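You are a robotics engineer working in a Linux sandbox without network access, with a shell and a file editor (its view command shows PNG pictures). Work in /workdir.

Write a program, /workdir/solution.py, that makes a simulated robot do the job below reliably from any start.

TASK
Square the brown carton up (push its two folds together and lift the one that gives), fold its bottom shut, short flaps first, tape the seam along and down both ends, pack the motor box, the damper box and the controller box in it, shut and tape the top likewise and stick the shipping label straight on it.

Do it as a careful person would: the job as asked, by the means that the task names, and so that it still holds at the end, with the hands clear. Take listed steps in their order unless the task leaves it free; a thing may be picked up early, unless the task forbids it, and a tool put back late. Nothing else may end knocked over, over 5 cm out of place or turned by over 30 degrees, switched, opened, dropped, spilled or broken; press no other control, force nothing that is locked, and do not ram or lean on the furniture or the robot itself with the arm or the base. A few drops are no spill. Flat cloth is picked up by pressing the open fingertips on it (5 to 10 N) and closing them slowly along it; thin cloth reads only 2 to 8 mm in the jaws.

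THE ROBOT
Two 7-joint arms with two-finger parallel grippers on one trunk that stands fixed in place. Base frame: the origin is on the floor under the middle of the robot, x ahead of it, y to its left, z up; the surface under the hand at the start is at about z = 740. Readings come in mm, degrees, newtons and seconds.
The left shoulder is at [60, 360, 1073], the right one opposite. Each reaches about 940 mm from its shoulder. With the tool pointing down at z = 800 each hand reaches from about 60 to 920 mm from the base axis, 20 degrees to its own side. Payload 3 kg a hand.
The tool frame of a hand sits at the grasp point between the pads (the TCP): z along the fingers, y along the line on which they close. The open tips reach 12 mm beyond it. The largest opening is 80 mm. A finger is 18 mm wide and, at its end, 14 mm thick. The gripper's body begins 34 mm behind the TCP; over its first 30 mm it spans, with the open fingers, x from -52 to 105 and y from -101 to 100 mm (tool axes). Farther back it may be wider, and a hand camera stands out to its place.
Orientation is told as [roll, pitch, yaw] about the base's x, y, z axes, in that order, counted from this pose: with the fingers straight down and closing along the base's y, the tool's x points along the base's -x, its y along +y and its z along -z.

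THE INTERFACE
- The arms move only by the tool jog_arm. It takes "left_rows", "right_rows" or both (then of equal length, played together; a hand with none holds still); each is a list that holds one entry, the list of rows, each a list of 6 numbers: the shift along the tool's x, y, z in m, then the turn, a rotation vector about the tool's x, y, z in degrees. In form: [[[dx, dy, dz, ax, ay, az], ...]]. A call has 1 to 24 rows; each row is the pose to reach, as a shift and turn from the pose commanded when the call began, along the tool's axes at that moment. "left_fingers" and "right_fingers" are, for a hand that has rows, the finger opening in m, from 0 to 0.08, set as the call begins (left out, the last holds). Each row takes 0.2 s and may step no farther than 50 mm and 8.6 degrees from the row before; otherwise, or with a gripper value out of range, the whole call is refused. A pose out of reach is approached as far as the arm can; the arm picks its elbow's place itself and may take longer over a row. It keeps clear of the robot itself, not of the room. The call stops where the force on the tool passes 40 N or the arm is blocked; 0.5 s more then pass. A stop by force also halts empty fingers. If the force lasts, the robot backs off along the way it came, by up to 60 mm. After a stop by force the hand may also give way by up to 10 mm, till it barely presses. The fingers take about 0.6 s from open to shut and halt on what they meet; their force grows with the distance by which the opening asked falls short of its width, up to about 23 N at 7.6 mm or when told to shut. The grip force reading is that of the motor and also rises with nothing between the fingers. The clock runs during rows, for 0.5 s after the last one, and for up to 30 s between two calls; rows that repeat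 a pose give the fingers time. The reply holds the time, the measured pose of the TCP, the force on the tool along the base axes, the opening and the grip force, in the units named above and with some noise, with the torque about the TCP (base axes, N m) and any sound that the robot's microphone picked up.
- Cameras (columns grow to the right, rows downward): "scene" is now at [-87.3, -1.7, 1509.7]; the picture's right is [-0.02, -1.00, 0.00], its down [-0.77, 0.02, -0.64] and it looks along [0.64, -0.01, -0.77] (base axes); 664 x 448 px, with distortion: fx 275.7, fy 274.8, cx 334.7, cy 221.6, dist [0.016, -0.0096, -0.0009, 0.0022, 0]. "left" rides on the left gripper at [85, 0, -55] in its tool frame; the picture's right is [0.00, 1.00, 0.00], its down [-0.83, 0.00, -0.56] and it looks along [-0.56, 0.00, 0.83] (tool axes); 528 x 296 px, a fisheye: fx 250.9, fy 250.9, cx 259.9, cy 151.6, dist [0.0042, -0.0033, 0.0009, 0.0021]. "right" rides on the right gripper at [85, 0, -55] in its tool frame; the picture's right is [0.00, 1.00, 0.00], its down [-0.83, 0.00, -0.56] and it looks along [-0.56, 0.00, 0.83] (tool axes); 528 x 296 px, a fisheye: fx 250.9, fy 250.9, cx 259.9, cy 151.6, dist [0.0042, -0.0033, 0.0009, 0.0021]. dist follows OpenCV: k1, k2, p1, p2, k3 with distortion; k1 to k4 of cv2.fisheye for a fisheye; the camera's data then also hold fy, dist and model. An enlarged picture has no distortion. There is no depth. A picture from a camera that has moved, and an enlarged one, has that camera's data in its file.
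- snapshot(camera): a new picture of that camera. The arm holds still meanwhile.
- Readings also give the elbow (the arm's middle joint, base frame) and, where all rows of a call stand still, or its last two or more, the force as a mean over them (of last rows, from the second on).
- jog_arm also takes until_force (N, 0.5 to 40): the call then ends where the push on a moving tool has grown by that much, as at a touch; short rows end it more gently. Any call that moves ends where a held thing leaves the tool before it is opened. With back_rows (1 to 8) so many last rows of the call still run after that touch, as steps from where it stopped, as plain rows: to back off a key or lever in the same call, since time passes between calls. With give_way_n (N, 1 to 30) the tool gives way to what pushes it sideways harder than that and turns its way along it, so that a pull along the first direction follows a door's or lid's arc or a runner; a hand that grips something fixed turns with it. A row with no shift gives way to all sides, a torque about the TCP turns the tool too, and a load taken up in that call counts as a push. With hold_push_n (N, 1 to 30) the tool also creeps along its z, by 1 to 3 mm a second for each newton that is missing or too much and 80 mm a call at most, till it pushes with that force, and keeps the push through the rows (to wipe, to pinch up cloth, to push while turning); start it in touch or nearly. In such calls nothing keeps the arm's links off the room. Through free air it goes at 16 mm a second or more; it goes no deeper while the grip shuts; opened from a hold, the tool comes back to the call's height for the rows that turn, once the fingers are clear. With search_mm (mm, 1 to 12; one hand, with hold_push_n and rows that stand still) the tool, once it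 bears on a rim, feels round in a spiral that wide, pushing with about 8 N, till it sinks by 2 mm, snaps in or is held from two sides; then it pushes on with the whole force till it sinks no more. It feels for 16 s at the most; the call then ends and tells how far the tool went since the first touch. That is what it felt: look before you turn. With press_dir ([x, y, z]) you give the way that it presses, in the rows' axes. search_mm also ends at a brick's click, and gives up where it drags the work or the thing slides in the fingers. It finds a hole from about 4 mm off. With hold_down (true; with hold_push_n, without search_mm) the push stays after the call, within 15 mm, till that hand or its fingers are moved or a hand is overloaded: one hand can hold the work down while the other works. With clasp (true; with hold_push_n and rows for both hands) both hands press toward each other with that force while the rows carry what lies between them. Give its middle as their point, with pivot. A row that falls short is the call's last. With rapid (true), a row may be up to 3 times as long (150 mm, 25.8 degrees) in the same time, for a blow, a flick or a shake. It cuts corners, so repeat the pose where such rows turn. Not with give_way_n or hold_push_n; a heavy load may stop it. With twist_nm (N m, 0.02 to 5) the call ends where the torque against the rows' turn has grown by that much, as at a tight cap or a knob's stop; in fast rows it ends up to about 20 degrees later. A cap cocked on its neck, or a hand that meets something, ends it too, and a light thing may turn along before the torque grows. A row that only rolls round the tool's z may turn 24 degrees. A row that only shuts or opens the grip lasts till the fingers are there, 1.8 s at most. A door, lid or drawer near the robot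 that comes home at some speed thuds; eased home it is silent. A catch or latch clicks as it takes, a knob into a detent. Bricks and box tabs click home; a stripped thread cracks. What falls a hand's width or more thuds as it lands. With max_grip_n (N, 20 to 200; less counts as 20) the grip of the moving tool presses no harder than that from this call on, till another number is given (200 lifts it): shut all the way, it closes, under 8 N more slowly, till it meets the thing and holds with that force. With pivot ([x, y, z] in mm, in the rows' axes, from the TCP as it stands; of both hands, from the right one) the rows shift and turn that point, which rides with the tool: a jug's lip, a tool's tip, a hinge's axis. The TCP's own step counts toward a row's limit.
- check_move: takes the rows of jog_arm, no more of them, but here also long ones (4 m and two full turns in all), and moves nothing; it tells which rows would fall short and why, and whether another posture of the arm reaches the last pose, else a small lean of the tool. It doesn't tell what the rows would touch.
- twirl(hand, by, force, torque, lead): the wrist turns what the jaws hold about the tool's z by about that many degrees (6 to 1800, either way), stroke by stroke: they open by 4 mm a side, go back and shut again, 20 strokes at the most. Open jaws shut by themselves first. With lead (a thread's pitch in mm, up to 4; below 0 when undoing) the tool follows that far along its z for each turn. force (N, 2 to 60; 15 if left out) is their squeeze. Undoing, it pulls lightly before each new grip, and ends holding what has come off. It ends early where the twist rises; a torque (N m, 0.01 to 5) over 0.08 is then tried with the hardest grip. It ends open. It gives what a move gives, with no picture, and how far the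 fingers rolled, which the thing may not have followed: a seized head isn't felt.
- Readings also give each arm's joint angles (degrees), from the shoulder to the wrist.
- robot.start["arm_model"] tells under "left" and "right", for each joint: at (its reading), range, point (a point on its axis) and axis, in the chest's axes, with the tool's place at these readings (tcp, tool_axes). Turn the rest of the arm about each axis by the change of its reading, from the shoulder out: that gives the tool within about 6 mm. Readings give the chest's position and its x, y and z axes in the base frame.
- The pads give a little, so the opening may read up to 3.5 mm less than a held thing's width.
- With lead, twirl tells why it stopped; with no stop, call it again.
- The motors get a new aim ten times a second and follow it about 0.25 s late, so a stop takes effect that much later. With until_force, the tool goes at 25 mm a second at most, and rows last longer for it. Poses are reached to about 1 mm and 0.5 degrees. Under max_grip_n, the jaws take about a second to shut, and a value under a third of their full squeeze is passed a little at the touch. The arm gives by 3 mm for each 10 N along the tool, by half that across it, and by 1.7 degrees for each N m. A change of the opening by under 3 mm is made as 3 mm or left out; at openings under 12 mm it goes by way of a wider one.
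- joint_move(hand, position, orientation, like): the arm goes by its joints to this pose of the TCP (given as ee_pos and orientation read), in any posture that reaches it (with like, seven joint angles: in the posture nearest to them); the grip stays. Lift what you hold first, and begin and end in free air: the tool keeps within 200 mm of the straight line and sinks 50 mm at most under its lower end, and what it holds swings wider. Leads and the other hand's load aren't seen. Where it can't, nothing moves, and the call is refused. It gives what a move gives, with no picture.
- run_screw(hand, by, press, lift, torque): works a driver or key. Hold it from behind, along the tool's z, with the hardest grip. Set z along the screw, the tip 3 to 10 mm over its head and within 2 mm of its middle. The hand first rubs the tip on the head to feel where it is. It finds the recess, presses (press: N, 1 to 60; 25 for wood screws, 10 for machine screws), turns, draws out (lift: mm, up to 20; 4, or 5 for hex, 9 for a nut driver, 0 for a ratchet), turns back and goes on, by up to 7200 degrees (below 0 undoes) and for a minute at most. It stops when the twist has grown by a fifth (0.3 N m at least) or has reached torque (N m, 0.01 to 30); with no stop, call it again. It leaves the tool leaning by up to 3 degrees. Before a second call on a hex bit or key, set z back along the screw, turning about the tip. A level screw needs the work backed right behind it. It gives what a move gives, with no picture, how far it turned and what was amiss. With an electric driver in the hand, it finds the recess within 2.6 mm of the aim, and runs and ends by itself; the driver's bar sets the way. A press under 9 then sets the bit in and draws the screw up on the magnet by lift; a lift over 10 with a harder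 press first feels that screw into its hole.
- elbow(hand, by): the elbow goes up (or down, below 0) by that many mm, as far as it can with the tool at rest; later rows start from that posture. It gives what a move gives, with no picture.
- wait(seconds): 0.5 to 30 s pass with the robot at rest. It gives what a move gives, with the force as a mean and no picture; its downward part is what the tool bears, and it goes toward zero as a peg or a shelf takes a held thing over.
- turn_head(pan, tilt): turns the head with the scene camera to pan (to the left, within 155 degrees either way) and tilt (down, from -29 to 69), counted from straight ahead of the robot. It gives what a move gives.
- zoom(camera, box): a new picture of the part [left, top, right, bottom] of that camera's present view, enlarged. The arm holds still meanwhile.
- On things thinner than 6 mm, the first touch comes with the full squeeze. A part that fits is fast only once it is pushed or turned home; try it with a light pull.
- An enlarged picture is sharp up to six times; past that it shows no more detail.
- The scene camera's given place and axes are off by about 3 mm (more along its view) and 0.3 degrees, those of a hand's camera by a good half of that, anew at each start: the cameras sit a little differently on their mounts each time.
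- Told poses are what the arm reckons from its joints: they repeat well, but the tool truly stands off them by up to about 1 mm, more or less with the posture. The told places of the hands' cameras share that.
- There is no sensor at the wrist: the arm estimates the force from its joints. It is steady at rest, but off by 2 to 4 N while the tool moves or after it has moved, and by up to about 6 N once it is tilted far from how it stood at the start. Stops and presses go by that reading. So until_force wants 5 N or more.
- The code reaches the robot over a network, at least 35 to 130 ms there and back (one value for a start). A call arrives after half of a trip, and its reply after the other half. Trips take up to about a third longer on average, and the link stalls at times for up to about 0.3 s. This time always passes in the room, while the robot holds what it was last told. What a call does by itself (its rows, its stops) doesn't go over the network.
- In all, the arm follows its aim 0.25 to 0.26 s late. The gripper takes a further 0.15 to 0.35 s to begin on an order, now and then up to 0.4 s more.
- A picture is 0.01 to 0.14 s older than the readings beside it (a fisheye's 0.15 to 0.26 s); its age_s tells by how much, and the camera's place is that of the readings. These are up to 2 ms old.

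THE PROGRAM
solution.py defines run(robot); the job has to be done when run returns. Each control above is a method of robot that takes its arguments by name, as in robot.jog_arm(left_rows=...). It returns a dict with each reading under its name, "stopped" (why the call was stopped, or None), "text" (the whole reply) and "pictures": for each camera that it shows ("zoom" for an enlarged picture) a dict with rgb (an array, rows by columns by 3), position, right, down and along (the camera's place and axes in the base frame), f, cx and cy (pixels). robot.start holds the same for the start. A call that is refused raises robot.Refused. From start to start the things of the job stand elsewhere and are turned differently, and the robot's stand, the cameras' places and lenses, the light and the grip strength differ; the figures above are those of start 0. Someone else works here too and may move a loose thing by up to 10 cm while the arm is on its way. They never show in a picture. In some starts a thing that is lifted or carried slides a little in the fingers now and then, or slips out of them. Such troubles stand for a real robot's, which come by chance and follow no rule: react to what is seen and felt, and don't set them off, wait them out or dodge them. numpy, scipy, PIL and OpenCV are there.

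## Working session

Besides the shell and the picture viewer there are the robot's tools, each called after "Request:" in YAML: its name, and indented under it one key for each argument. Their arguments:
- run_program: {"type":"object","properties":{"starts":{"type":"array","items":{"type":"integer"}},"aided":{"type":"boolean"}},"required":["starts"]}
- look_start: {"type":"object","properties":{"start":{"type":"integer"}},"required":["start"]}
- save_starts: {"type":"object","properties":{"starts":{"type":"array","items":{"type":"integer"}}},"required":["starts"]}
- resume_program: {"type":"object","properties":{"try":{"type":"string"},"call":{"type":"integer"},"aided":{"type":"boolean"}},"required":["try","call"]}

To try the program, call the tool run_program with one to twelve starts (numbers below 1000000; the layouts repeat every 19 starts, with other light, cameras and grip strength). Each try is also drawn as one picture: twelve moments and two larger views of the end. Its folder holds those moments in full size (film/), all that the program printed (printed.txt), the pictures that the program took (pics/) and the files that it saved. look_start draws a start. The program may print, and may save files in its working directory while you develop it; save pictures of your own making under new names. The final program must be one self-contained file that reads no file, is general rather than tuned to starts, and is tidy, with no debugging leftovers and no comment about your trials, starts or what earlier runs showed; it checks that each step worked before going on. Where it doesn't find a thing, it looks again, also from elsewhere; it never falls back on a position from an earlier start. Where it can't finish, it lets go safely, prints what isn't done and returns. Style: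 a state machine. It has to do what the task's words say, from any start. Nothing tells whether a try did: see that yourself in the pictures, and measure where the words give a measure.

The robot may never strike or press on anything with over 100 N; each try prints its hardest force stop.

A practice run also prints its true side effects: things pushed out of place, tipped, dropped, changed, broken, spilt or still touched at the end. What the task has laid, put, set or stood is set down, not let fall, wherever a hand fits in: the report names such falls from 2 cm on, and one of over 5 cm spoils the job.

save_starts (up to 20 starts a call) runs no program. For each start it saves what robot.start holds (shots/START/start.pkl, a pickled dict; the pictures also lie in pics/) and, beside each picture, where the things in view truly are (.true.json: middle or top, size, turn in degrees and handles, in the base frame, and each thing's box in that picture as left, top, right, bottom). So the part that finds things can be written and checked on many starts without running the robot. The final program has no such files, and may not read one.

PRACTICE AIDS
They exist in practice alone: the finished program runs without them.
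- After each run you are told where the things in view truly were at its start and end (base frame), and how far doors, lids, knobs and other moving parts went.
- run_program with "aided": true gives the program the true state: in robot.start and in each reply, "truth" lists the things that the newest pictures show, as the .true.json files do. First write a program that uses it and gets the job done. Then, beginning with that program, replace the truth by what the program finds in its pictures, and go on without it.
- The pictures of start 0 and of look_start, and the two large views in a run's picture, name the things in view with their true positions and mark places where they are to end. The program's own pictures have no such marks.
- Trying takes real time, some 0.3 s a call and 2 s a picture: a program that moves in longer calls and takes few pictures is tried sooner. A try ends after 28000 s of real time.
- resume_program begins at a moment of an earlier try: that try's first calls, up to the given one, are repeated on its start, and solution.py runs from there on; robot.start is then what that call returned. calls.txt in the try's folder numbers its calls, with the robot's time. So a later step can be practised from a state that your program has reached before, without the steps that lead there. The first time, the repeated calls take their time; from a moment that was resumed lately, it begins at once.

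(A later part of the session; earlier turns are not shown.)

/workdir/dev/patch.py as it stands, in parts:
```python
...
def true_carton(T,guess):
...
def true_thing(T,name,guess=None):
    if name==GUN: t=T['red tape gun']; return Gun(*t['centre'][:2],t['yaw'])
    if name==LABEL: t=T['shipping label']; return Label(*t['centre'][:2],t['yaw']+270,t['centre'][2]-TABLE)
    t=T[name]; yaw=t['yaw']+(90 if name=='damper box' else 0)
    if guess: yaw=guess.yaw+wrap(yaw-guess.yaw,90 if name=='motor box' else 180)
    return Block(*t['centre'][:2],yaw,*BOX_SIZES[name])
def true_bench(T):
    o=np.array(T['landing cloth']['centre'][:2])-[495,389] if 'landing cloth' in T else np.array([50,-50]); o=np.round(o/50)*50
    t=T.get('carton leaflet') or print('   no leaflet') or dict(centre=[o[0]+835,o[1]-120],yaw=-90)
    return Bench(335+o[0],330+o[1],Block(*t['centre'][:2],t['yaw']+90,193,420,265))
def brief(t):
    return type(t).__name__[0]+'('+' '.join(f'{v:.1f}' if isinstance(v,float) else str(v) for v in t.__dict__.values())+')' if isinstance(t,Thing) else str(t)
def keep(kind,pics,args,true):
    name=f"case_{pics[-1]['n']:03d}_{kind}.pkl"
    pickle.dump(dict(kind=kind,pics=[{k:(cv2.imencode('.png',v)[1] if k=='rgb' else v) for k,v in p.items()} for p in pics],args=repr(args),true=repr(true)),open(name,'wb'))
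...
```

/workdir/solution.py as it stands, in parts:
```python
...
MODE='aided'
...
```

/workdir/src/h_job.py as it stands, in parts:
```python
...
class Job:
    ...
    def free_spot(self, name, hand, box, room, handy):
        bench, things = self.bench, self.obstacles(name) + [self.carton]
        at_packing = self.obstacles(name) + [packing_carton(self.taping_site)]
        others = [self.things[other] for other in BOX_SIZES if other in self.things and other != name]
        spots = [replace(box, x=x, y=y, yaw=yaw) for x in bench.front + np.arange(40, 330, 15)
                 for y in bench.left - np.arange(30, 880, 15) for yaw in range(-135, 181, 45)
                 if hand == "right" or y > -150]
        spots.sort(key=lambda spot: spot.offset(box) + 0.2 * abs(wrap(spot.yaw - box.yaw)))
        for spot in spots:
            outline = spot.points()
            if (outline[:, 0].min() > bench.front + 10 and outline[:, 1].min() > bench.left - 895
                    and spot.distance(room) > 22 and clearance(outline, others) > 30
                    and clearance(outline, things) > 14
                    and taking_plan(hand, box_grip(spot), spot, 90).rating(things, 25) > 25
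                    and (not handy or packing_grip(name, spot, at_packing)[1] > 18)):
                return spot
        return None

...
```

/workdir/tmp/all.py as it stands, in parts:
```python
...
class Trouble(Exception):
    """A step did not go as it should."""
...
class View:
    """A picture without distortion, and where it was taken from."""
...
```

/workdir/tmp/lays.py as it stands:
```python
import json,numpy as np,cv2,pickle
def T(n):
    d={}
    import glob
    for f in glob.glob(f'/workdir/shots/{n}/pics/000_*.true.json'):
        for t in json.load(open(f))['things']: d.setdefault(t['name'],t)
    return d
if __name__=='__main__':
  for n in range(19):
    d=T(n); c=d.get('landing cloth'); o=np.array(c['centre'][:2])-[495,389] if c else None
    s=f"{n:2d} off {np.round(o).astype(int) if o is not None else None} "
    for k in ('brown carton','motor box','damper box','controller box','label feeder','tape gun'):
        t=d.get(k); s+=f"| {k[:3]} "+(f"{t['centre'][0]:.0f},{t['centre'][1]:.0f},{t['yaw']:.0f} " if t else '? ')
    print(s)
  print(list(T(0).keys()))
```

```bash
cd /workdir && cat dev/build.py dev/patch.py dev/x_collect.py dev/cases.py dev/dry2.py dev/dryall.sh dev/sites.py; cat tmp/layouts.txt
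```

```text
"""python dev/build.py [final | aided | blind] [try call]  -> solution.py"""
import sys,glob,re
mode=sys.argv[1]
src=''.join(open(f).read() for f in sorted(glob.glob('/workdir/src/*.py')))
if mode!='final':
    res='None'
    extra=[a for a in sys.argv if a.endswith('.py')][1:]; sys.argv=[a for a in sys.argv if a not in extra]
    if len(sys.argv)>3:
        run=glob.glob(f'/workdir/runs/{sys.argv[2]}*')[0]
        for l in open(run+'/states.txt'):
            k,rest=l.split(' ',1)
            if k==sys.argv[3]: res=repr((int(k),rest.strip()))
        assert res!='None'
    src+=f'\nMODE={mode!r}\nRESUME={res}\n'+open('/workdir/dev/patch.py').read()
    for f in extra: src+=open(f).read()
open('/workdir/solution.py','w').write(src)
# ---- development aid (not part of the final program)
import json, pickle, traceback, time, sys
from PIL import Image
np.set_printoptions(suppress=True, precision=1, legacy='1.25')
class Spy:
    def __init__(s, robot):
        s.robot=robot; s.Refused=robot.Refused; s.n=RESUME[0] if RESUME else 0; s.truth={}; s.log=open('moves.txt','w'); s.peak=0
        s.start=dict(robot.start)
        if RESUME:
            if 'left_ee_pos' not in s.start: s.start=dict(s.wait(seconds=0.5))
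            s.start['pictures']={c:s.snapshot(camera=c)['pictures'][c] for c in('scene','left','right')}
        s.take(s.start)
    def take(s,r):
        for t in r.get('truth',[]): s.truth[t['name']]=dict(t,n=s.n)
    def __getattr__(s,name):
        def call(**k):
            s.n+=1
            fr=[f for f in traceback.extract_stack() if f.name in Job.__dict__]; where=' '.join(f'{f.name}:{f.lineno}' for f in fr[1:][-2:])
            try: r=getattr(s.robot,name)(**k)
            except s.Refused as e:
                s.log.write(f'{s.n} {name} {where} REFUSED {e}\n'); s.log.flush(); raise
            s.take(r)
            for p in r.get('pictures',{}).values(): p['truth']=r.get('truth'); p['n']=s.n
            if 'left_ee_pos' in r:
                hs=[h for h in HANDS if h+'_rows' in k or k.get('hand')==h]
                ex=[l for l in r['text'].split('\n') if l and not l.startswith(('clock','left_','right_','chest','head','left joints','right joints','stops so far'))]
                s.log.write(f"{s.n} {r['clock']} {name[:3]} {where} "+' '.join(f"| {h[0]} {np.round(r[h+'_ee_pos']).astype(int).tolist()} F{np.round(r[h+'_wrist_force']).astype(int).tolist()} w{r[h+'_grip_width']:.0f} q{np.round(r[h+'_joint angles']).astype(int).tolist()}".replace(', ',',') for h in hs)+(' !! '+' / '.join(ex) if ex else '')+'\n'); s.log.flush()
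                if any('reach' in l for l in ex): print('   reach',s.n,where,ex[0][:170])
            return r
        return call
def true_carton(T,guess):
    c=T['brown carton']; w=T['brown carton back wall']; now=lambda k,d: T[k]['now'] if k in T and T[k]['n']>=c['n']-2 else d
    f=np.array(c['centre']); b=np.array(w['centre']); shear=180-w['now']
    if c['tilt']<45: return Carton(f[0],f[1],c['yaw'],LYING,shear)
    m=(f+b)/2; st=UPRIGHT if m[2]<820 else ON_END if m[2]<861 else BOTTOM_UP
    ref=guess.yaw if guess and guess.stance!=LYING else -20
    if st==ON_END: yaw=ref+wrap(c['yaw']-90-ref,180); m=m-37*heading(yaw)
    else: yaw=ref+wrap(c['yaw']-ref,180)
    if st==ON_END: return Carton(m[0],m[1],yaw,st,90,90,90,90,90)
    end='top' if st==UPRIGHT else 'bottom'; g=guess if guess and guess.stance==st else Carton(0,0,0,st)
    near,far=('right','left') if st==UPRIGHT else('left','right')
    return Carton(m[0],m[1],yaw,st,shear if st==BOTTOM_UP else 180-shear,now(f'brown carton back {end} flap',g.left),now(f'brown carton front {end} flap',g.right),now(f'brown carton {near} {end} flap',g.near),now(f'brown carton {far} {end} flap',g.far))
def true_thing(T,name,guess=None):
    if name==GUN: t=T['red tape gun']; return Gun(*t['centre'][:2],t['yaw'])
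    if name==LABEL: t=T['shipping label']; return Label(*t['centre'][:2],t['yaw']+270,t['centre'][2]-TABLE)
    t=T[name]; yaw=t['yaw']+(90 if name=='damper box' else 0)
    if guess: yaw=guess.yaw+wrap(yaw-guess.yaw,90 if name=='motor box' else 180)
    return Block(*t['centre'][:2],yaw,*BOX_SIZES[name])
def true_bench(T):
    o=np.array(T['landing cloth']['centre'][:2])-[495,389] if 'landing cloth' in T else np.array([50,-50]); o=np.round(o/50)*50
    t=T.get('carton leaflet') or print('   no leaflet') or dict(centre=[o[0]+835,o[1]-120],yaw=-90)
    return Bench(335+o[0],330+o[1],Block(*t['centre'][:2],t['yaw']+90,193,420,265))
def brief(t):
    return type(t).__name__[0]+'('+' '.join(f'{v:.1f}' if isinstance(v,float) else str(v) for v in t.__dict__.values())+')' if isinstance(t,Thing) else str(t)
def keep(kind,pics,args,true):
    name=f"case_{pics[-1]['n']:03d}_{kind}.pkl"
    pickle.dump(dict(kind=kind,pics=[{k:(cv2.imencode('.png',v)[1] if k=='rgb' else v) for k,v in p.items()} for p in pics],args=repr(args),true=repr(true)),open(name,'wb'))
def instrument(spy):
    G=globals()
    def wrapit(fn,pics_of,true_of):
        real=G.get(fn)
        def f(*a):
            pics=pics_of(a); rest=tuple(x for x in a if not isinstance(x,dict) and not(isinstance(x,list) and x and isinstance(x[0],dict)))
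            try: true=true_of(a) if spy.truth else None
            except KeyError as e: true=None; print('   no truth',e)
            keep(fn+('_'+a[0][:3] if isinstance(a[0],str) else ''),pics,rest,true)
            if MODE=='aided':
                if true is None: raise Trouble('no truth')
                spy.log.write(f'    {fn} {brief(true)}\n'); return true
            try: r=real(*a)
            except Trouble as e: spy.log.write(f'    {fn} FAILED {e} true {brief(true)}\n'); raise
            spy.log.write(f'    {fn} {brief(r)}\n'+(f'      true {brief(true)}\n' if true else '')); return r
        G[fn]=f
    T=spy.truth
    wrapit('see_bench',lambda a:[a[0]],lambda a:true_bench(T))
    wrapit('spot',lambda a:[a[1]],lambda a:true_thing(T,a[0]))
    wrapit('see',lambda a:[a[1]],lambda a:true_thing(T,a[0],a[2]))
    wrapit('spot_carton',lambda a:[a[0]],lambda a:true_carton(T,a[2]))
    wrapit('see_carton',lambda a:a[0],lambda a:true_carton(T,a[1][0]))
FIELDS=('bench','carton','things','squaring_site','folding_site','taping_site','done')
def run(robot):
    spy=Spy(robot); instrument(spy); job=Job(spy); out=open('states.txt','w'); t0=time.time()
    names=[n for n,f in Job.__dict__.items() if callable(f) and n in STATE_NAMES]
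    for n in names:
        def w(f=getattr(job,n),n=n):
            out.write(f"{spy.n} {dict({k:getattr(job,k) for k in FIELDS},state=n,aim={h:(a[0].tolist(),a[1].tolist()) for h,a in job.arms.aim.items()})!r}\n"); out.flush()
            spy.log.write(f'== {n} {spy.n}\n')
            if n in STOP_AT: print('stopping at',n,spy.n); raise SystemExit
            return f()
        w.__name__=n; setattr(job,n,w)
    state=job.survey
    if RESUME:
        d=eval(RESUME[1]); state=getattr(job,d.pop('state')); job.arms.aim={h:(np.array(a[0]),np.array(a[1])) for h,a in d.pop('aim').items()}; job.__dict__.update(d)
    if MAX_TROUBLE is not None:
        rec=job.recover; count=[0]
        def recover(state):
            count[0]+=1
            if count[0]>MAX_TROUBLE: print('too much trouble',spy.n); raise SystemExit
            return rec(state)
        job.recover=recover
    try: job.run(state)
    except SystemExit: pass
    json.dump(spy.truth,open('truth.json','w'))
    print('calls',spy.n,'real',round(time.time()-t0))
STATE_NAMES='survey clear_table slide_carton square stand_carton turn_for_short_flaps fold_short_flaps turn_for_long_flaps fold_long_flaps tape roll_over spread_flaps pack raise_flaps stick_label rub_label'.split()
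STOP_AT=(); MAX_TROUBLE=1

def survey(self):
    self.look_round(); self.look_at_carton()
    raise SystemExit
Job.survey=survey; MAX_TROUBLE=0
import pickle,cv2,glob,sys,numpy as np
sys.path[:0]=['/workdir/dev','/workdir/tmp']
src=''.join(open(f).read() for f in sorted(glob.glob('/workdir/src/*.py')))
open('/workdir/tmp/all.py','w').write(src)
import importlib; S=importlib.import_module('all')
pt=open('/workdir/dev/patch.py').read(); exec(pt[pt.index('def true_carton'):pt.index('def keep')],S.__dict__)
np.set_printoptions(suppress=True, precision=1, legacy='1.25')
def load(f):
    c=pickle.load(open(f,'rb'))
    for p in c['pics']: p['rgb']=cv2.imdecode(p['rgb'],-1)
    c['args']=eval(c['args'],S.__dict__); c['true']=eval(c['true'],S.__dict__); c['f']=f
    return c
def files(pat,runs='*'): return sorted(glob.glob(f'/workdir/runs/{runs}/case_*_{pat}.pkl'))
def montage(ims,out,cols,size=None):
    ims=[cv2.resize(i,size,interpolation=cv2.INTER_AREA) if size else i for i in ims]
    h=max(i.shape[0] for i in ims); w=max(i.shape[1] for i in ims); rows=-(-len(ims)//cols)
    M=np.zeros((rows*h,cols*w,3),np.uint8)
    for k,i in enumerate(ims): M[k//cols*h:k//cols*h+i.shape[0],k%cols*w:k%cols*w+i.shape[1]]=i if i.ndim==3 else i[...,None]
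    cv2.imwrite(out,M[...,::-1])
"""dry run of src with a fake robot:  python dev/dry2.py starts..."""
import warnings; warnings.simplefilter('ignore')
import sys,glob,pickle,time,traceback,numpy as np
sys.path[:0]=['/workdir/dev','/workdir/tmp']
import ik,lays
src=''.join(open(f).read() for f in sorted(glob.glob('/workdir/src/*.py')))
open('/workdir/tmp/all.py','w').write(src)
import importlib; S=importlib.import_module('all')
pt=open('/workdir/dev/patch.py').read(); exec(pt[pt.index('def true_carton'):pt.index('def keep')],S.__dict__)
Rot=S.Rotation
np.set_printoptions(suppress=True, precision=1, legacy='1.25')
V='-v' in sys.argv
class Fake:
    class Refused(Exception): pass
    def __init__(s,start):
        s.start=pickle.load(open(f'/workdir/shots/{start}/start.pkl','rb')); s.n=0; s.rows=0; s.q={}; s.job=None; s.said=set()
        s.P={h:(np.array(s.start[h+'_ee_pos']),Rot.from_euler('xyz',s.start[h+'_orientation'],degrees=True).as_matrix()@S.FINGERS_DOWN) for h in S.HANDS}; s.w={'left':80,'right':80}
    def rd(s):
        r={'clock':0,'stopped':None,'text':'clock','truth':[],'pictures':s.start['pictures']}
        for h,(p,R) in s.P.items():
            r.update({h+'_ee_pos':list(p),h+'_orientation':list(Rot.from_matrix(R@S.FINGERS_DOWN).as_euler('xyz',degrees=True)),h+'_wrist_force':[0,0,0],h+'_grip_width':s.w[h]})
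        return r
    def where(s):
        fr=[f for f in traceback.extract_stack() if f.name in S.Job.__dict__]; return ' '.join(f'{f.name}:{f.lineno}' for f in fr[1:][-3:])
    def say(s,t):
        if (s.where(),t[:8]) not in s.said: print('   ',s.where(),t); s.said.add((s.where(),t[:8]))
    def jog_arm(s,**k):
        s.n+=1; QS={}
        for h in S.HANDS:
            if h+'_rows' not in k: QS[h]=[ik.best(h,*s.P[h])[1]]*24; continue
            p,R=s.P[h]; ms=[]; cl=[]
            if h+'_fingers' in k:
                s.w[h]=k[h+'_fingers']*1000
                if s.w[h]==0:
                    fr={f.f_code.co_name:f for f,_ in traceback.walk_stack(None)}
                    s.w[h]=fr['take_box'].f_locals['box'].width if 'take_box' in fr else 3 if 'pinch' in fr else 22 if 'tape' in fr else 0
            rows=k[h+'_rows'][0]; s.rows+=len(rows)
            for i,r in enumerate(rows):
                q=p+R@np.array(r[:3])*1000; Q=R@Rot.from_rotvec(np.radians(r[3:])).as_matrix()
                if i%2==0 or i==len(rows)-1:
                    ms.append(ik.best(h,q,Q)); pts=S.hand_points((q,Q),s.w[h])
                    cl.append(min((S.clearance(pts,[t]),n) for n,t in list(s.job.things.items())+[('bench',s.job.bench)]) if s.job.bench else (99,''))
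            QS[h]=[m[1] for m in ms]; s.P[h]=(q,Q); i=int(np.argmin([m[0] for m in ms]))
            if ms[i][0]<8: s.say(f'{h} margin {ms[i][0]:.0f} row {i+1}/{len(ms)} {ms[i][1]} sw {ms[i][2]}')
            w=s.where()
            if min(cl)[0]<6 and not any(x in w for x in('take_box','release_box','park','pack','lay_gun','drag','label')) and not('tape' in w and min(cl)[1]==S.GUN and h=='right'): s.say(f'{h} clear {min(cl)[0]:.0f} {min(cl)[1]}')
        G=[(ik.gap(a,c),i) for i,(a,c) in enumerate(zip(QS['left'],QS['right'])) if a and c]
        if G and min(G)[0][0]<85 and min(G)[0][1] not in('H1H2','BT'): s.say(f'gap {min(G)}')
        return s.rd()
    def joint_move(s,hand,position,orientation,like=None):
        s.n+=1; s.P[hand]=(np.array(position),Rot.from_euler('xyz',orientation,degrees=True).as_matrix()@S.FINGERS_DOWN)
        Q={h:ik.best(h,*s.P[h]) for h in S.HANDS}
        if Q[hand][0]<8: s.say(f'{hand} JM margin {Q[hand]} {s.P[hand][0]}')
        elif all(q[1] for q in Q.values()):
            g=ik.gap(Q['left'][1],Q['right'][1])
            if g[0]<85 and g[1]!='BT': s.say(f'JM gap {g} '+(str([(s.P[h][0].round(),Q[h][1]) for h in S.HANDS]) if g[0]<55 else ''))
        return s.rd()
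    def zoom(s,**k): s.n+=1; return {'pictures':{'zoom':s.start['pictures']['scene']}}
import json,os
def truth(n):
    T=lays.T(n)
    f=f'/workdir/tmp/truth{n%19}.json'
    if os.path.exists(f):
        for k,t in json.load(open(f)).items(): T.setdefault(k,t)
    for t in T.values(): t['n']=0
    return T
if __name__=='__main__':
  for n in [int(a) for a in sys.argv[1:] if a[0]!='-']:
    D=eval(open('/workdir/tmp/layouts.txt').read(),S.__dict__)[n]; print('== start',n,'front',round(D['bench'].front),'left',round(D['bench'].left),'leaf',round(D['bench'].leaflet.x),'gun',S.brief(D['things'][S.GUN]),'lab',S.brief(D['things'][S.LABEL]))
    R=Fake(n); job=S.Job(R); R.job=job; S.Eyes.close_up=lambda *a:None
    S.see_bench=lambda p:D['bench']; S.spot=lambda nm,p,b:job.things.get(nm) or D['things'][nm]; S.see=lambda nm,p,e:e
    S.spot_carton=lambda p,b,g:job.carton or D['carton']; S.see_carton=lambda p,e:e[0]
    state=job.survey
    def carry(name,hand,box,spot,f=job.carry): print(f'    {nm} carry {name[:3]} {hand[0]} {box.x:.0f},{box.y:.0f},{box.yaw:.0f} -> {spot.x:.0f},{spot.y:.0f},{spot.yaw:.0f}'); f(name,hand,box,spot)
    def nudge(name,f=job.nudge): print('    nudge',name); f(name)
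    job.carry=carry; job.nudge=nudge
    try:
      for i in range(60):
        t=time.process_time(); nm=state.__name__; before=dict(job.things); state=state()
        if V: print(nm,R.n,R.rows,f'{time.process_time()-t:.1f}s')
        if nm=='survey': print('   ',S.brief(job.carton),'->',*[S.brief(x)[:22] for x in(job.squaring_site,job.folding_site,job.taping_site)],f'{time.process_time()-t:.1f}s', 'ratings',[round(f(x).rating(job.obstacles(*S.BOX_SIZES))) for f,x in((S.squaring_plan,job.squaring_site),(S.folding_plan,job.folding_site),(S.working_plan,job.taping_site))])
        if time.process_time()-t>15: print('    slow',nm,round(time.process_time()-t))
        if not state or (nm=='clear_table' and '-s' in sys.argv): break
    except (S.Trouble,KeyError) as e: print('   TROUBLE',nm,repr(e))
    print('    calls',R.n,'rows',R.rows)
export OMP_NUM_THREADS=1; cd /workdir; python dev/dry2.py >/dev/null
(timeout 560 python dev/dry2.py 0 1 2 3 4 5 6 7 8 9 > tmp/d0.txt 2>&1 & sleep 2; timeout 560 python dev/dry2.py 10 11 12 13 14 15 16 17 18 > tmp/d1.txt 2>&1; wait); cat tmp/d0.txt tmp/d1.txt | grep -v "right clear -[12] tape gun\|ratings\|calls" | sed 's/B(//g; s/== start \([0-9]*\).*/== \1/; s/array//g' | cut -c1-200 > tmp/d.txt
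< truncated lines 234-252 >
...ock(x=762.6802814177404, y=-160.61851568856224, yaw=5.0, length=0, width=420, height=265, base=0)), 'carton': Carton(x=583.2241052065789, y=-58.65179197119653, yaw=-103.0, stance='lying', shear=2, left=0, right=0, near=0, far=0), 'things': {'tape gun': Gun(x=559.9403875278454, y=-456.7334908411666, yaw=12.5), 'shipping label': Label(x=687.6040425937286, y=156.02945898974508, yaw=217.5, up=75), 'motor box': Block(x=436.1312802214446, y=65.96863418078314, yaw=-10.0, length=56, width=56, height=50, base=0), 'damper box': Block(x=428.64645303427517, y=163.60866201872943, yaw=28.75, length=70, width=45, height=35, base=0), 'controller box': Block(x=534.6320126652797, y=246.45313820021929, yaw=61.25, length=90, width=52, height=30, base=0)}}, 1: {'bench': Bench(front=341.02264216893843, left=300.4007001953838, leaflet=Block(x=705.7268707123947, y=-151.5875310123157, yaw=-6.0, length=0, width=420, height=265, base=0)), 'carton': Carton(x=435.8998189079658, y=-110.01722643640193, yaw=-87.0, stance='lying', shear=2, left=0, right=0, near=0, far=0), 'things': {'tape gun': Gun(x=598.289272747204, y=-472.6623065210692, yaw=1.25), 'shipping label': Label(x=679.1678391039085, y=145.8323212278527, yaw=196.25, up=75), 'motor box': Block(x=488.27676543918756, y=55.842381790857814, yaw=5.0, length=56, width=56, height=50, base=0), 'damper box': Block(x=440.8480377697513, y=167.0197444741843, yaw=35.0, length=70, width=45, height=35, base=0), 'controller box': Block(x=557.9224030151591, y=179.09499901119864, yaw=120.0, length=90, width=52, height=30, base=0)}}, 2: {'bench': Bench(front=287.7371052232702, left=202.9936460430716, leaflet=Block(x=750.2623391192054, y=-234.9973266479294, yaw=-4.0, length=0, width=420, height=265, base=0)), 'carton': Carton(x=425.414785322311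, y=-193.828722827539, yaw=-91.0, stance='lying', shear=2, left=0, right=0, near=0, far=0), 'things': {'tape gun': Gun(x=521.3740837927772, y=-572.0274112311207, yaw=3.75), 'shipping label': Label(x=596.2763920583631, y=96.90671706796726, yaw=175.0, up=75), 'motor box': Block(x=395.1114255759105, y=-21.423942491914424, yaw=1.25, length=56, width=56, height=50, base=0), 'damper box': Block(x=544.7904887297334, y=-28.829037752257555, yaw=30.0, length=70, width=45, height=35, base=0), 'controller box': Block(x=412.8107176515472, y=143.5992616514174, yaw=50.0, length=90, width=52, height=30, base=0)}}, 3: {'bench': Bench(front=441.2109447135011, left=159.13265853995412, leaflet=Block(x=828.8116523346387, y=-322.91920416932317, yaw=2.0, length=0, width=420, height=265, base=0)), 'carton': Carton(x=593.6946338221459, y=-268.4997255957564, yaw=-89.0, stance='lying', shear=2, left=0, right=0, near=0, far=0), 'things': {'tape gun': Gun(x=716.8374065209198, y=-629.8070335904424, yaw=1.25), 'shipping label': Label(x=759.8619315345162, y=33.73467191143674, yaw=190.0, up=75), 'motor box': Block(x=624.5081578000337, y=94.98960217590178, yaw=23.75, length=56, width=56, height=50, base=0), 'damper box': Block(x=528.634064875257, y=31.234365076251933, yaw=-10.0, length=70, width=45, height=35, base=0), 'controller box': Block(x=578.9979146192445, y=-68.18320287557259, yaw=75.0, length=90, width=52, height=30, base=0)}}, 4: {'bench': Bench(front=388.00385546359286, left=315.6194825476249, leaflet=Block(x=872.9143565774533, y=-149.06554855693994, yaw=0.0, length=0, width=420, height=265, base=0)), 'carton': Carton(x=582.7650211869269, y=-85.30759991147451, yaw=-70.0, stance='lying', shear=2, left=0, right=0, near=0, far=0), 'things': {'tape gun': Gun(x=657.205344721074, y=-418.74022617667595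, yaw=11.25), 'shipping label': Label(x=754.2936426998119, y=133.3861597187579, yaw=185.0, up=75), 'motor box': Block(x=557.8453613240382, y=90.94432549234988, yaw=-10.0, length=56, width=56, height=50, base=0), 'damper box': Block(x=468.1100226517849, y=254.6897811953322, yaw=10.0, length=70, width=45, height=35, base=0), 'controller box': Block(x=571.2720810218036, y=240.05805504004445, yaw=25.0, length=90, width=52, height=30, base=0)}}, 6: {'bench': Bench(front=482.5677295384271, left=162.8784371121605, leaflet=Block(x=954.1723412765443, y=-312.19150160178646, yaw=0.0, length=0, width=422.6659436186386, height=265, base=0)), 'carton': Carton(x=758.6938665937536, y=-227.92790112253002, yaw=-91.0, stance='lying', shear=2, left=0, right=0, near=0, far=0), 'things': {'tape gun': Gun(x=712.894654440567, y=-619.0130913086757, yaw=-7.5), 'shipping label': Label(x=825.6711448304837, y=-11.726650416310296, yaw=175.0, up=75), 'motor box': Block(x=600.6672804377015, y=-18.006464623734328, yaw=12.5, length=56, width=56, height=50, base=0), 'damper box': Block(x=585.4978272389521, y=79.39813030241824, yaw=80.0, length=70, width=45, height=35, base=0), 'controller box': Block(x=700.6282476782645, y=-8.0030667263454, yaw=90.0, length=90, width=52, height=30, base=0)}}, 7: {'bench': Bench(front=335.1488133216437, left=354.54025911868024, leaflet=Block(x=776.920245421889, y=-79.95408186301918, yaw=0.0, length=0, width=420, height=265, base=0)), 'carton': Carton(x=512.6014507692879, y=-43.875232369486554, yaw=-84.0, stance='lying', shear=2, left=0, right=0, near=0, far=0), 'things': {'tape gun': Gun(x=600.6896463975979, y=-378.7887993854081, yaw=2.5), 'shipping label': Label(x=637.7830399101274, y=175.32968872389776, yaw=185.0, up=75), 'motor box': Block(x=551.1073826607168, y=135.61426607812334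, yaw=15.0, length=56, width=56, height=50, base=0), 'damper box': Block(x=423.6101684063466, y=311.6308244536898, yaw=95.0, length=70, width=45, height=35, base=0), 'controller box': Block(x=435.00292758622084, y=158.18312775900048, yaw=15.0, length=90, width=52, height=30, base=0)}}, 8: {'bench': Bench(front=485.34695683004844, left=207.77774991232218, leaflet=Block(x=872.5903891964164, y=-256.7888939155528, yaw=-1.0, length=0, width=420, height=265, base=0)), 'carton': Carton(x=712.6471025574967, y=-214.9304011232434, yaw=-107.0, stance='lying', shear=2, left=0, right=0, near=0, far=0), 'things': {'tape gun': Gun(x=750.0878246499244, y=-621.7929253685513, yaw=3.75), 'shipping label': Label(x=833.83101247306, y=79.78070066424165, yaw=150.0, up=75), 'motor box': Block(x=544.5519229976102, y=-4.011868205616597, yaw=-5.0, length=56, width=56, height=50, base=0), 'damper box': Block(x=595.0839324596477, y=148.24803288942678, yaw=125.0, length=70, width=45, height=35, base=0), 'controller box': Block(x=704.8665081837117, y=135.11078172769868, yaw=15.0, length=90, width=52, height=30, base=0)}}, 9: {'bench': Bench(front=384.953388660519, left=307.68166848577994, leaflet=Block(x=853.1869653460287, y=-144.09160485550734, yaw=5.0, length=0, width=420, height=265, base=0)), 'carton': Carton(x=635.8622048246899, y=-90.55234842563846, yaw=-77.0, stance='lying', shear=2, left=0, right=0, near=0, far=0), 'things': {'tape gun': Gun(x=596.2769189750163, y=-452.76325002540995, yaw=31.25), 'shipping label': Label(x=707.3449631504262, y=155.13708882303712, yaw=173.75, up=75), 'motor box': Block(x=505.45600082654266, y=65.56249968162982, yaw=57.5, length=56, width=56, height=50, base=0), 'damper box': Block(x=451.473153940687, y=221.40790059531895, yaw=110.0, length=70, width=45, height=35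, base=0), 'controller box': Block(x=599.948945440596, y=166.02745432013225, yaw=-90.0, length=90, width=52, height=30, base=0)}}, 10: {'bench': Bench(front=336.8315977149143, left=212.8104690394645, leaflet=Block(x=810.9439473879403, y=-207.64510035909396, yaw=1.0, length=0, width=495.6967895531947, height=265, base=0)), 'carton': Carton(x=612.1008106528026, y=-229.44298254353944, yaw=-75.0, stance='lying', shear=2, left=0, right=0, near=0, far=0), 'things': {'tape gun': Gun(x=560.007470213545, y=-618.6631885123296, yaw=1.25), 'shipping label': Label(x=615.8855530584062, y=40.730396477025714, yaw=182.5, up=75), 'motor box': Block(x=476.0531614499028, y=0.837455944048692, yaw=75.0, length=56, width=56, height=50, base=0), 'damper box': Block(x=389.2411423921731, y=153.06793401054233, yaw=77.5, length=70, width=45, height=35, base=0), 'controller box': Block(x=485.23947769389775, y=117.14389484995746, yaw=-50.0, length=90, width=52, height=30, base=0)}}, 11: {'bench': Bench(front=427.21627604569113, left=204.40412190189434, leaflet=Block(x=887.0949700966949, y=-255.7013193083783, yaw=-7.0, length=0, width=420, height=265, base=0)), 'carton': Carton(x=586.6836268909107, y=-274.7793334520742, yaw=-95, stance='lying', shear=2, left=0, right=0, near=0, far=0), 'things': {'tape gun': Gun(x=667.9152326870197, y=-625.2852687650502, yaw=0), 'shipping label': Label(x=724.3374317250266, y=68.00249251878, yaw=186.25, up=75), 'motor box': Block(x=490.05874202614183, y=36.07379173688861, yaw=12.5, length=56, width=56, height=50, base=0), 'damper box': Block(x=602.8967128107096, y=140.29365829556147, yaw=50.0, length=70, width=45, height=35, base=0), 'controller box': Block(x=572.7371475947286, y=-66.68883416095223, yaw=-25.0, length=90, width=52, height=30, base=0)}}, 12: {'bench': Bench(front=330.2579333427179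, left=204.0793080943325, leaflet=Block(x=795.6103748889673, y=-238.15857959343714, yaw=0.0, length=0, width=420.03564867778243, height=265, base=0)), 'carton': Carton(x=592.0669823833839, y=-214.2422293438662, yaw=-141.0, stance='lying', shear=2, left=0, right=0, near=0, far=0), 'things': {'tape gun': Gun(x=583.4324198750326, y=-584.9319492093188, yaw=-15.0), 'shipping label': Label(x=655.8006055444511, y=73.9375325193872, yaw=215.0, up=75), 'motor box': Block(x=385.4554506351816, y=-161.2716473936913, yaw=10.0, length=56, width=56, height=50, base=0), 'damper box': Block(x=420.22811592887837, y=91.54819140238928, yaw=160.0, length=70, width=45, height=35, base=0), 'controller box': Block(x=539.4341469222527, y=103.35801778481523, yaw=105.0, length=90, width=52, height=30, base=0)}}, 13: {'bench': Bench(front=441.21923111096896, left=154.35499979029083, leaflet=Block(x=905.707984821585, y=-325.7748970611098, yaw=0.0, length=0, width=420, height=265, base=0)), 'carton': Carton(x=719.8334140957035, y=-244.4402154492657, yaw=-137.0, stance='lying', shear=2, left=0, right=0, near=0, far=0), 'things': {'tape gun': Gun(x=658.8013737083924, y=-644.6989596526143, yaw=0.0), 'shipping label': Label(x=747.9998480153113, y=-0.397180268354667, yaw=180.0, up=75), 'motor box': Block(x=490.06777593285545, y=-38.95468755569473, yaw=10.0, length=56, width=56, height=50, base=0), 'damper box': Block(x=491.32647364334065, y=55.29440839123699, yaw=50.0, length=70, width=45, height=35, base=0), 'controller box': Block(x=613.6668278903545, y=8.43575713415332, yaw=70.0, length=90, width=52, height=30, base=0)}}, 14: {'bench': Bench(front=484.7166097851751, left=159.8229249108499, leaflet=Block(x=956.8754155902627, y=-312.3591969372167, yaw=-1.0, length=0, width=420, height=265, base=0)), 'carton':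 Carton(x=588.434147042007, y=-303.80139566949686, yaw=-75.0, stance='lying', shear=2, left=0, right=0, near=0, far=0), 'things': {'tape gun': Gun(x=720.0503895546686, y=-592.249804357512, yaw=10.0), 'shipping label': Label(x=794.8733172552883, y=61.88684539610843, yaw=205.0, up=75), 'motor box': Block(x=569.7379569960118, y=-35.4708651080675, yaw=47.5, length=56, width=56, height=50, base=0), 'damper box': Block(x=612.6409778843661, y=75.52259817512044, yaw=-85.0, length=70, width=45, height=35, base=0), 'controller box': Block(x=718.679740965686, y=-75.07749305724563, yaw=122.5, length=90, width=52, height=30, base=0)}}, 15: {'bench': Bench(front=438.07083719075627, left=211.77512982571827, leaflet=Block(x=904.8308951208679, y=-280.3108023300777, yaw=7.0, length=0, width=445.3905588201084, height=265, base=0)), 'carton': Carton(x=726.7568875592585, y=-153.3548561200863, yaw=-93.0, stance='lying', shear=2, left=0, right=0, near=0, far=0), 'things': {'tape gun': Gun(x=660.5468356944847, y=-564.7928755837507, yaw=10.0), 'shipping label': Label(x=770.5364314931687, y=59.01117580569768, yaw=185.0, up=75), 'motor box': Block(x=507.2294036104063, y=-22.212398854400767, yaw=80.0, length=56, width=56, height=50, base=0), 'damper box': Block(x=507.4970362071019, y=154.10529665568853, yaw=145.0, length=70, width=45, height=35, base=0), 'controller box': Block(x=613.1602710845044, y=61.66459484967797, yaw=92.5, length=90, width=52, height=30, base=0)}}, 16: {'bench': Bench(front=390.6197972930368, left=258.70076428459254, leaflet=Block(x=871.9917309937942, y=-233.29833138364378, yaw=2.0, length=0, width=433.9620809672115, height=265, base=0)), 'carton': Carton(x=529.1187812224547, y=-111.11340443396264, yaw=-83.0, stance='lying', shear=2, left=0, right=0, near=0, far=0), 'things':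 {'tape gun': Gun(x=594.8852378233424, y=-523.3396843516313, yaw=20.0), 'shipping label': Label(x=707.212175700593, y=41.04961298235899, yaw=170.0, up=75), 'motor box': Block(x=478.72845624075177, y=96.48075624805305, yaw=52.5, length=56, width=56, height=50, base=0), 'damper box': Block(x=528.2399284086631, y=215.65855062194922, yaw=0.0, length=70, width=45, height=35, base=0), 'controller box': Block(x=580.8128399331484, y=78.70997085073962, yaw=-45.0, length=90, width=52, height=30, base=0)}}, 17: {'bench': Bench(front=290.4698364727689, left=164.6853350188909, leaflet=Block(x=747.8036814439586, y=-308.7653977188753, yaw=0.0, length=0, width=420, height=265, base=0)), 'carton': Carton(x=469.73712628349347, y=-232.8173020155011, yaw=-90.0, stance='lying', shear=2, left=0, right=0, near=0, far=0), 'things': {'tape gun': Gun(x=505.0938548894785, y=-622.0811791412185, yaw=2.5), 'shipping label': Label(x=593.6368583808068, y=11.069937028428487, yaw=180.0, up=75), 'motor box': Block(x=640.8255605518281, y=-124.09287783018293, yaw=45, length=56, width=56, height=50, base=0), 'damper box': Block(x=385.01082447012084, y=71.48595785637048, yaw=105.0, length=70, width=45, height=35, base=0), 'controller box': Block(x=462.8643878414572, y=-67.53182060801741, yaw=75.0, length=90, width=52, height=30, base=0)}}, 18: {'bench': Bench(front=280.98375358876825, left=305.96841200358494, leaflet=Block(x=693.4666364950856, y=-168.8759713841611, yaw=-2.0, length=0, width=420, height=265, base=0)), 'carton': Carton(x=519.2233344832912, y=-69.37050699454322, yaw=-86.0, stance='lying', shear=2, left=0, right=0, near=0, far=0), 'things': {'tape gun': Gun(x=505.18171715048334, y=-469.7298632913418, yaw=23.75), 'shipping label': Label(x=612.6734403520912, y=129.1530128348403, yaw=216.25, up=75),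 'motor box': Block(x=327.67126683829736, y=93.65744003540996, yaw=-40.0, length=56, width=56, height=50, base=0), 'damper box': Block(x=358.30345211660983, y=198.05278804069238, yaw=55.0, length=70, width=45, height=35, base=0), 'controller box': Block(x=472.5887208588367, y=130.63096012662982, yaw=47.5, length=90, width=52, height=30, base=0)}}}
```

```bash
cd /workdir && python - <<'E'
p=open('dev/patch.py').read()
p=p.replace("""    G=globals()
    def wrapit(fn,pics_of,true_of):
        real=G.get(fn)
        def f(*a):
            pics=pics_of(a); rest=tuple(x for x in a if not isinstance(x,dict) and not(isinstance(x,list) and x and isinstance(x[0],dict)))
            try: true=true_of(a) if spy.truth else None
            except KeyError as e: true=None; print('   no truth',e)
            keep(fn+('_'+a[0][:3] if isinstance(a[0],str) else ''),pics,rest,true)
            if MODE=='aided':
                if true is None: raise Trouble('no truth')
                spy.log.write(f'    {fn} {brief(true)}\\n'); return true
            try: r=real(*a)
            except Trouble as e: spy.log.write(f'    {fn} FAILED {e} true {brief(true)}\\n'); raise
            spy.log.write(f'    {fn} {brief(r)}\\n'+(f'      true {brief(true)}\\n' if true else '')); return r
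        G[fn]=f
    T=spy.truth
    wrapit('see_bench',lambda a:[a[0]],lambda a:true_bench(T))
    wrapit('spot',lambda a:[a[1]],lambda a:true_thing(T,a[0]))
    wrapit('see',lambda a:[a[1]],lambda a:true_thing(T,a[0],a[2]))
    wrapit('spot_carton',lambda a:[a[0]],lambda a:true_carton(T,a[2]))
    wrapit('see_carton',lambda a:a[0],lambda a:true_carton(T,a[1][0]))
""","""    G=globals(); init=View.__init__
    def keeping(s,picture,*a,**k): init(s,picture,*a,**k); s.picture=dict(picture,table_tint=s.table_tint)
    View.__init__=keeping
    def wrapit(fn,true_of=lambda a:None):
        real=G.get(fn)
        if not real: return
        def f(*a):
            isv=lambda x: isinstance(x,View) or isinstance(x,list) and x and isinstance(x[0],View)
            pics=[v.picture for x in a if isv(x) for v in (x if isinstance(x,list) else [x])]; rest=tuple(x for x in a if not isv(x))
            try: true=true_of(a) if spy.truth else None
            except KeyError as e: true=None
            keep(fn+('_'+a[0][:3] if isinstance(a[0],str) else ''),pics,rest,true)
            t0=time.process_time(); err=None
            try: r=real(*a)
            except Trouble as e: r='FAILED '+str(e); err=e
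            spy.log.write(f'    {fn} {a[0] if isinstance(a[0],str) else ""} {brief(r)} {time.process_time()-t0:.1f}s\\n'+(f'      true {brief(true)}\\n' if true else ''))
            if MODE=='aided' and true and fn in('see','see_carton') and pics[0]['camera_name']!='scene': return true
            if err: raise err
            return r
        G[fn]=f
    T=spy.truth
    fresh=lambda k: T[k]['n']>=spy.n-2 or None
    wrapit('see_bench')
    wrapit('spot',lambda a:true_thing(T,a[0]))
    wrapit('see',lambda a:true_thing(T,a[0],a[2]))
    wrapit('spot_carton',lambda a:true_carton(T,a[2][0]))
    wrapit('see_carton',lambda a:fresh('brown carton') and true_carton(T,a[1][0]))
    for fn in('see_tape','see_packed','see_label','see_held'): wrapit(fn)
""")
p=p.replace("p['truth']=r.get('truth'); p['n']=s.n","p['truth']=r.get('truth'); p['n']=s.n; p['camera_name']=k.get('camera')")
open('dev/patch.py','w').write(p)
E
cat dev/ik.py | head -70; grep -n "def T" -A8 tmp/lays.py
```

```text
import numpy as np
LIM=np.array([[-164,164],[-99,99],[-164,164],[6,174],[-164,164],[-33,179],[-209,119.]])
def Rz(a):
    c,s,o=np.cos(a),np.sin(a),np.zeros_like(a); return np.moveaxis(np.array([[c,-s,o],[s,c,o],[o,o,o+1]]),[0,1],[-2,-1])
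def Ry(a):
    c,s,o=np.cos(a),np.sin(a),np.zeros_like(a); return np.moveaxis(np.array([[c,o,s],[o,o+1,o],[-s,o,c]]),[0,1],[-2,-1])
MIR=np.diag([1,-1,1.]); SH=np.array([60,-360,1073.])
def wrap(a): return (a+np.pi)%(2*np.pi)-np.pi
def sols(h,p,R,dq=1.5):
    if h=='left': p=MIR@p; R=MIR@R@MIR
    q7=np.radians(np.arange(-209,119,dq)); R6=R@Rz(-q7); W=p-R6@np.array([-88,0,207.]); D=SH-W; d=np.linalg.norm(D,axis=1)
    a,b=np.hypot(82.5,316),np.hypot(82.5,384)
    with np.errstate(invalid='ignore'):
        q4=np.arccos((d*d-a*a-b*b)/(2*a*b))+np.arctan2(82.5,316)+np.arctan2(82.5,384)
        s4=Ry(-q4)@np.array([-82.5,0,-316])-np.array([-82.5,0,384]); s6=np.einsum('nji,nj->ni',R6,D)
        out=[]
        for sg in (1,-1):
            q6=wrap(np.arctan2(-s6[:,0],s6[:,2])+sg*np.arccos(s4[:,2]/np.hypot(s6[:,0],s6[:,2])))
            t=np.einsum('nij,nj->ni',Ry(q6),s6); q5=wrap(np.arctan2(s4[:,1],s4[:,0])-np.arctan2(t[:,1],t[:,0]))
            R3=R6@Ry(-q6)@Rz(-q5)@Ry(-q4); E=SH+R3@np.array([82.5,0,316])
            for s2 in (1,-1):
                q2=s2*np.arccos(R3[:,2,2]); q1=np.arctan2(s2*R3[:,1,2],s2*R3[:,0,2]); q3=np.arctan2(s2*R3[:,2,1],-s2*R3[:,2,0])
                out.append(np.column_stack([np.degrees(np.column_stack([q1,q2,q3,q4,q5,q6,q7])),E,W]))
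    o=np.vstack(out); o=o[~np.isnan(o).any(1)]
    m=np.minimum(o[:,:7]-LIM[:,0],LIM[:,1]-o[:,:7]); m[:,3]=np.minimum(m[:,3],(o[:,3]-27)*.7)
    ax=o[:,10:13]-SH; ax/=np.linalg.norm(ax,axis=1)[:,None]; e=o[:,7:10]-SH; e-=ax*(e*ax).sum(1)[:,None]
    up=np.array([0,0,1.])-ax*ax[:,2:3]; side=np.cross(ax,up); sw=np.degrees(np.arctan2((e*side).sum(1),(e*up).sum(1)))
    return o,m.min(1),sw   # sw>0: elbow outward
def best(h,p,R,swr=(-35,70),j5=140):
    o,m,sw=sols(h,np.array(p,float),R)
    if not len(o): return -99,None,None
    k=(sw>swr[0])&(sw<swr[1])&(np.abs(o[:,4])<j5)&(np.abs(o[:,0])<110)
    if not k.any(): return -98,None,None
    sc=np.where(k,np.minimum(m,40)-0.1*np.abs(sw),-999); i=sc.argmax()
    return m[i],np.round(o[i,:7]).astype(int).tolist(),round(sw[i])
def rep(h,W,tag='',v=False):
    r=[best(h,*w) for w in W]
    print(tag,h[0],' '.join(f'{x[0]:.0f}/{x[2]}' for x in r))
    if v:
        for x in r: print('      ',x[1])
def _R(ax,a):
    a=np.radians(np.array([a],float)); return (Rz(a) if ax=='z' else Ry(a))[0]
def fk(h,q):
    """q in right-arm convention (as best() gives). link points"""
    R3=_R('z',q[0])@_R('y',q[1])@_R('z',q[2]); E=SH+R3@np.array([82.5,0,316]); U=SH+R3@np.array([0,0,250.])
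    R4=R3@_R('y',q[3]); F=E+R4@np.array([-82.5,0,100]); W=E+R4@np.array([-82.5,0,384])
    R6=R4@_R('z',q[4])@_R('y',q[5]); A=W+R6@np.array([-88,0,-30]); B=W+R6@np.array([-88,0,100]); T=W+R6@np.array([-88,0,207]); R=R6@_R('z',q[6])
    H1=T+R@np.array([0,75,-65]); H2=T+R@np.array([0,-75,-65]); C=T+R@np.array([90,0,-62])
    P=dict(S=SH,U=U,E=E,F=F,W=W,A=A,B=B,T=T,H1=H1,H2=H2,C=C)
    return {k:(MIR@v if h=='left' else v) for k,v in P.items()}
CAPS=[('S','U',65),('U','E',65),('E','F',65),('F','W',60),('W','A',50),('A','B',48),('H1','H2',33),('B','T',15),('B','C',18)]
def segd(a,b,c,d):
    t=np.linspace(0,1,12)[:,None]; return np.linalg.norm((a+(b-a)*t)[:,None]-(c+(d-c)*t)[None],axis=2).min()
def gap(ql,qr):
    L,R=fk('left',ql),fk('right',qr)
    return min((round(segd(L[a],L[b],R[c],R[d])-r-s),a+b,c+d) for a,b,r in CAPS for c,d,s in CAPS)
def mirq(q): return [-q[0],q[1],-q[2],q[3],-q[4],q[5],-q[6]]
2:def T(n):
3-    d={}
4-    import glob
5-    for f in glob.glob(f'/workdir/shots/{n}/pics/000_*.true.json'):
6-        for t in json.load(open(f))['things']: d.setdefault(t['name'],t)
7-    return d
8-if __name__=='__main__':
9-  for n in range(19):
10-    d=T(n); c=d.get('landing cloth'); o=np.array(c['centre'][:2])-[495,389] if c else None
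```

```bash
cd /workdir && python - <<'E'
p=open('src/h_job.py').read()
p=p.replace("for x in bench.front + np.arange(40, 330, 15)","for x in bench.front + np.arange(40, 420, 15)")
open('src/h_job.py','w').write(p)
E
python dev/build.py aided && python -c "import solution"
```

```text
(no output)
```

Request:
run_program:
  starts: [5]
  aided: true

```text
start 5: the program ran to its end; ended at 182 s after 103 calls; force stops 2, the hardest at 48 N; side effects: none; picture: runs/064_start5/film.png
truly, at the start (base frame, mm): brown carton middle [605.0, -264.0, 742.0], turned -85.0 degrees; motor box middle [489.0, -48.0, 765.0], turned 121.0 degrees; brown carton inside top [561.0, -268.0, 818.0], turned -85.0 degrees; damper box middle [478.0, 47.0, 757.0], turned 40.0 degrees; controller box middle [583.0, 98.0, 755.0], turned 84.0 degrees; shipping label middle [697.0, -33.0, 815.0], turned -106.0 degrees; brown carton back bottom flap middle [529.0, -421.0, 751.0], turned to 0.0 degrees (shut 90.0, open 0.0); brown carton back wall middle [618.0, -414.0, 751.0], turned to 178.0 degrees (shut 90.0, open 0.0); brown carton front bottom flap middle [517.0, -272.0, 742.0], turned to 0.0 degrees (shut 90.0, open 0.0); landing cloth middle [545.0, 239.0, 760.0], its own corners [[571.0, 339.0, 741.0], [606.0, 260.0, 756.0], [576.0, 188.0, 782.0], [428.0, 276.0, 741.0]], 23% lying open; brown carton left bottom flap middle [518.0, -236.0, 748.0], turned to 0.0 degrees (shut 90.0, open 0.0); brown carton back top flap middle [706.0, -406.0, 751.0], turned to 0.0 degrees (shut 90.0, open 0.0); brown carton left wall middle [603.0, -229.0, 748.0], turned to 2.0 degrees (shut 90.0, open 0.0); brown carton front top flap middle [694.0, -257.0, 742.0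], turned to 0.0 degrees (shut 90.0, open 0.0); label feeder middle [723.0, -40.0, 777.0], turned -106.0 degrees; brown carton left top flap middle [687.0, -222.0, 748.0], turned to 0.0 degrees (shut 90.0, open 0.0)
truly, at the end (base frame, mm): brown carton middle [508.0, -173.0, 742.0], turned -85.0 degrees; motor box middle [679.0, 120.0, 765.0], turned 135.0 degrees; brown carton inside top [464.0, -176.0, 819.0], turned -85.0 degrees; damper box middle [468.0, 105.0, 757.0], turned 90.0 degrees; controller box middle [583.0, 98.0, 755.0], turned 84.0 degrees; shipping label middle [697.0, -33.0, 815.0], turned -106.0 degrees; spare motor middle [495.0, 480.0, 763.0], turned -90.0 degrees; lens filter tin middle [495.0, 575.0, 761.0], turned -90.0 degrees; wind meter middle [600.0, 528.0, 760.0], turned -90.0 degrees; spare battery middle [495.0, 670.0, 762.0], turned -90.0 degrees; brown carton back bottom flap middle [432.0, -329.0, 751.0], turned to 0.5 degrees (shut 90.0, open 0.0); spare battery middle [600.0, 623.0, 762.0], turned -90.0 degrees; brown carton back wall middle [520.0, -322.0, 751.0], turned to 178.0 degrees (shut 90.0, open 0.0); red tape gun middle [603.0, -654.0, 769.0], turned 11.0 degrees
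truly, parts that move: brown carton back bottom flap turns from 90 (shut) to 0 (open) degrees: 0 at the start, 0 to 0.7 on the way, 0.5 at the end; brown carton back wall turns from 90 (shut) to 0 (open) degrees: 178 at the start, 178 to 178 on the way, 178 at the end; brown carton front bottom flap turns from 90 (shut) to 0 (open) degrees: 0 at the start, 0 to 0.2 on the way, 0.1 at the end; brown carton left bottom flap turns from 90 (shut) to 0 (open) degrees: 0 at the start, 0 to 0.3 on the way, 0.3 at the end; brown carton back top flap turns from 90 (shut) to 0 (open) degrees: 0 at the start, 0 to 0.6 on the way, 0.6 at the end; brown carton left wall turns from 90 (shut) to 0 (open) degrees: 2 at the start, 2 to 2.1 on the way, 2 at the end; brown carton front top flap turns from 90 (shut) to 0 (open) degrees: 0 at the start, -0.1 to 0.1 on the way, -0.1 at the end; brown carton left top flap turns from 90 (shut) to 0 (open) degrees: 0 at the start, 0 to 0.2 on the way, 0.2 at the end
square: stopped in row 9 (right hand): the force on the tool passed its limit at 48 N (the readings are from after the stop); the commanded pose is now the measured one
square: stopped in row 9 (right hand): the force on the tool passed its limit at 45 N (the readings are from after the stop); the commanded pose is now the measured one
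too much trouble 103
calls 103 real 135
```

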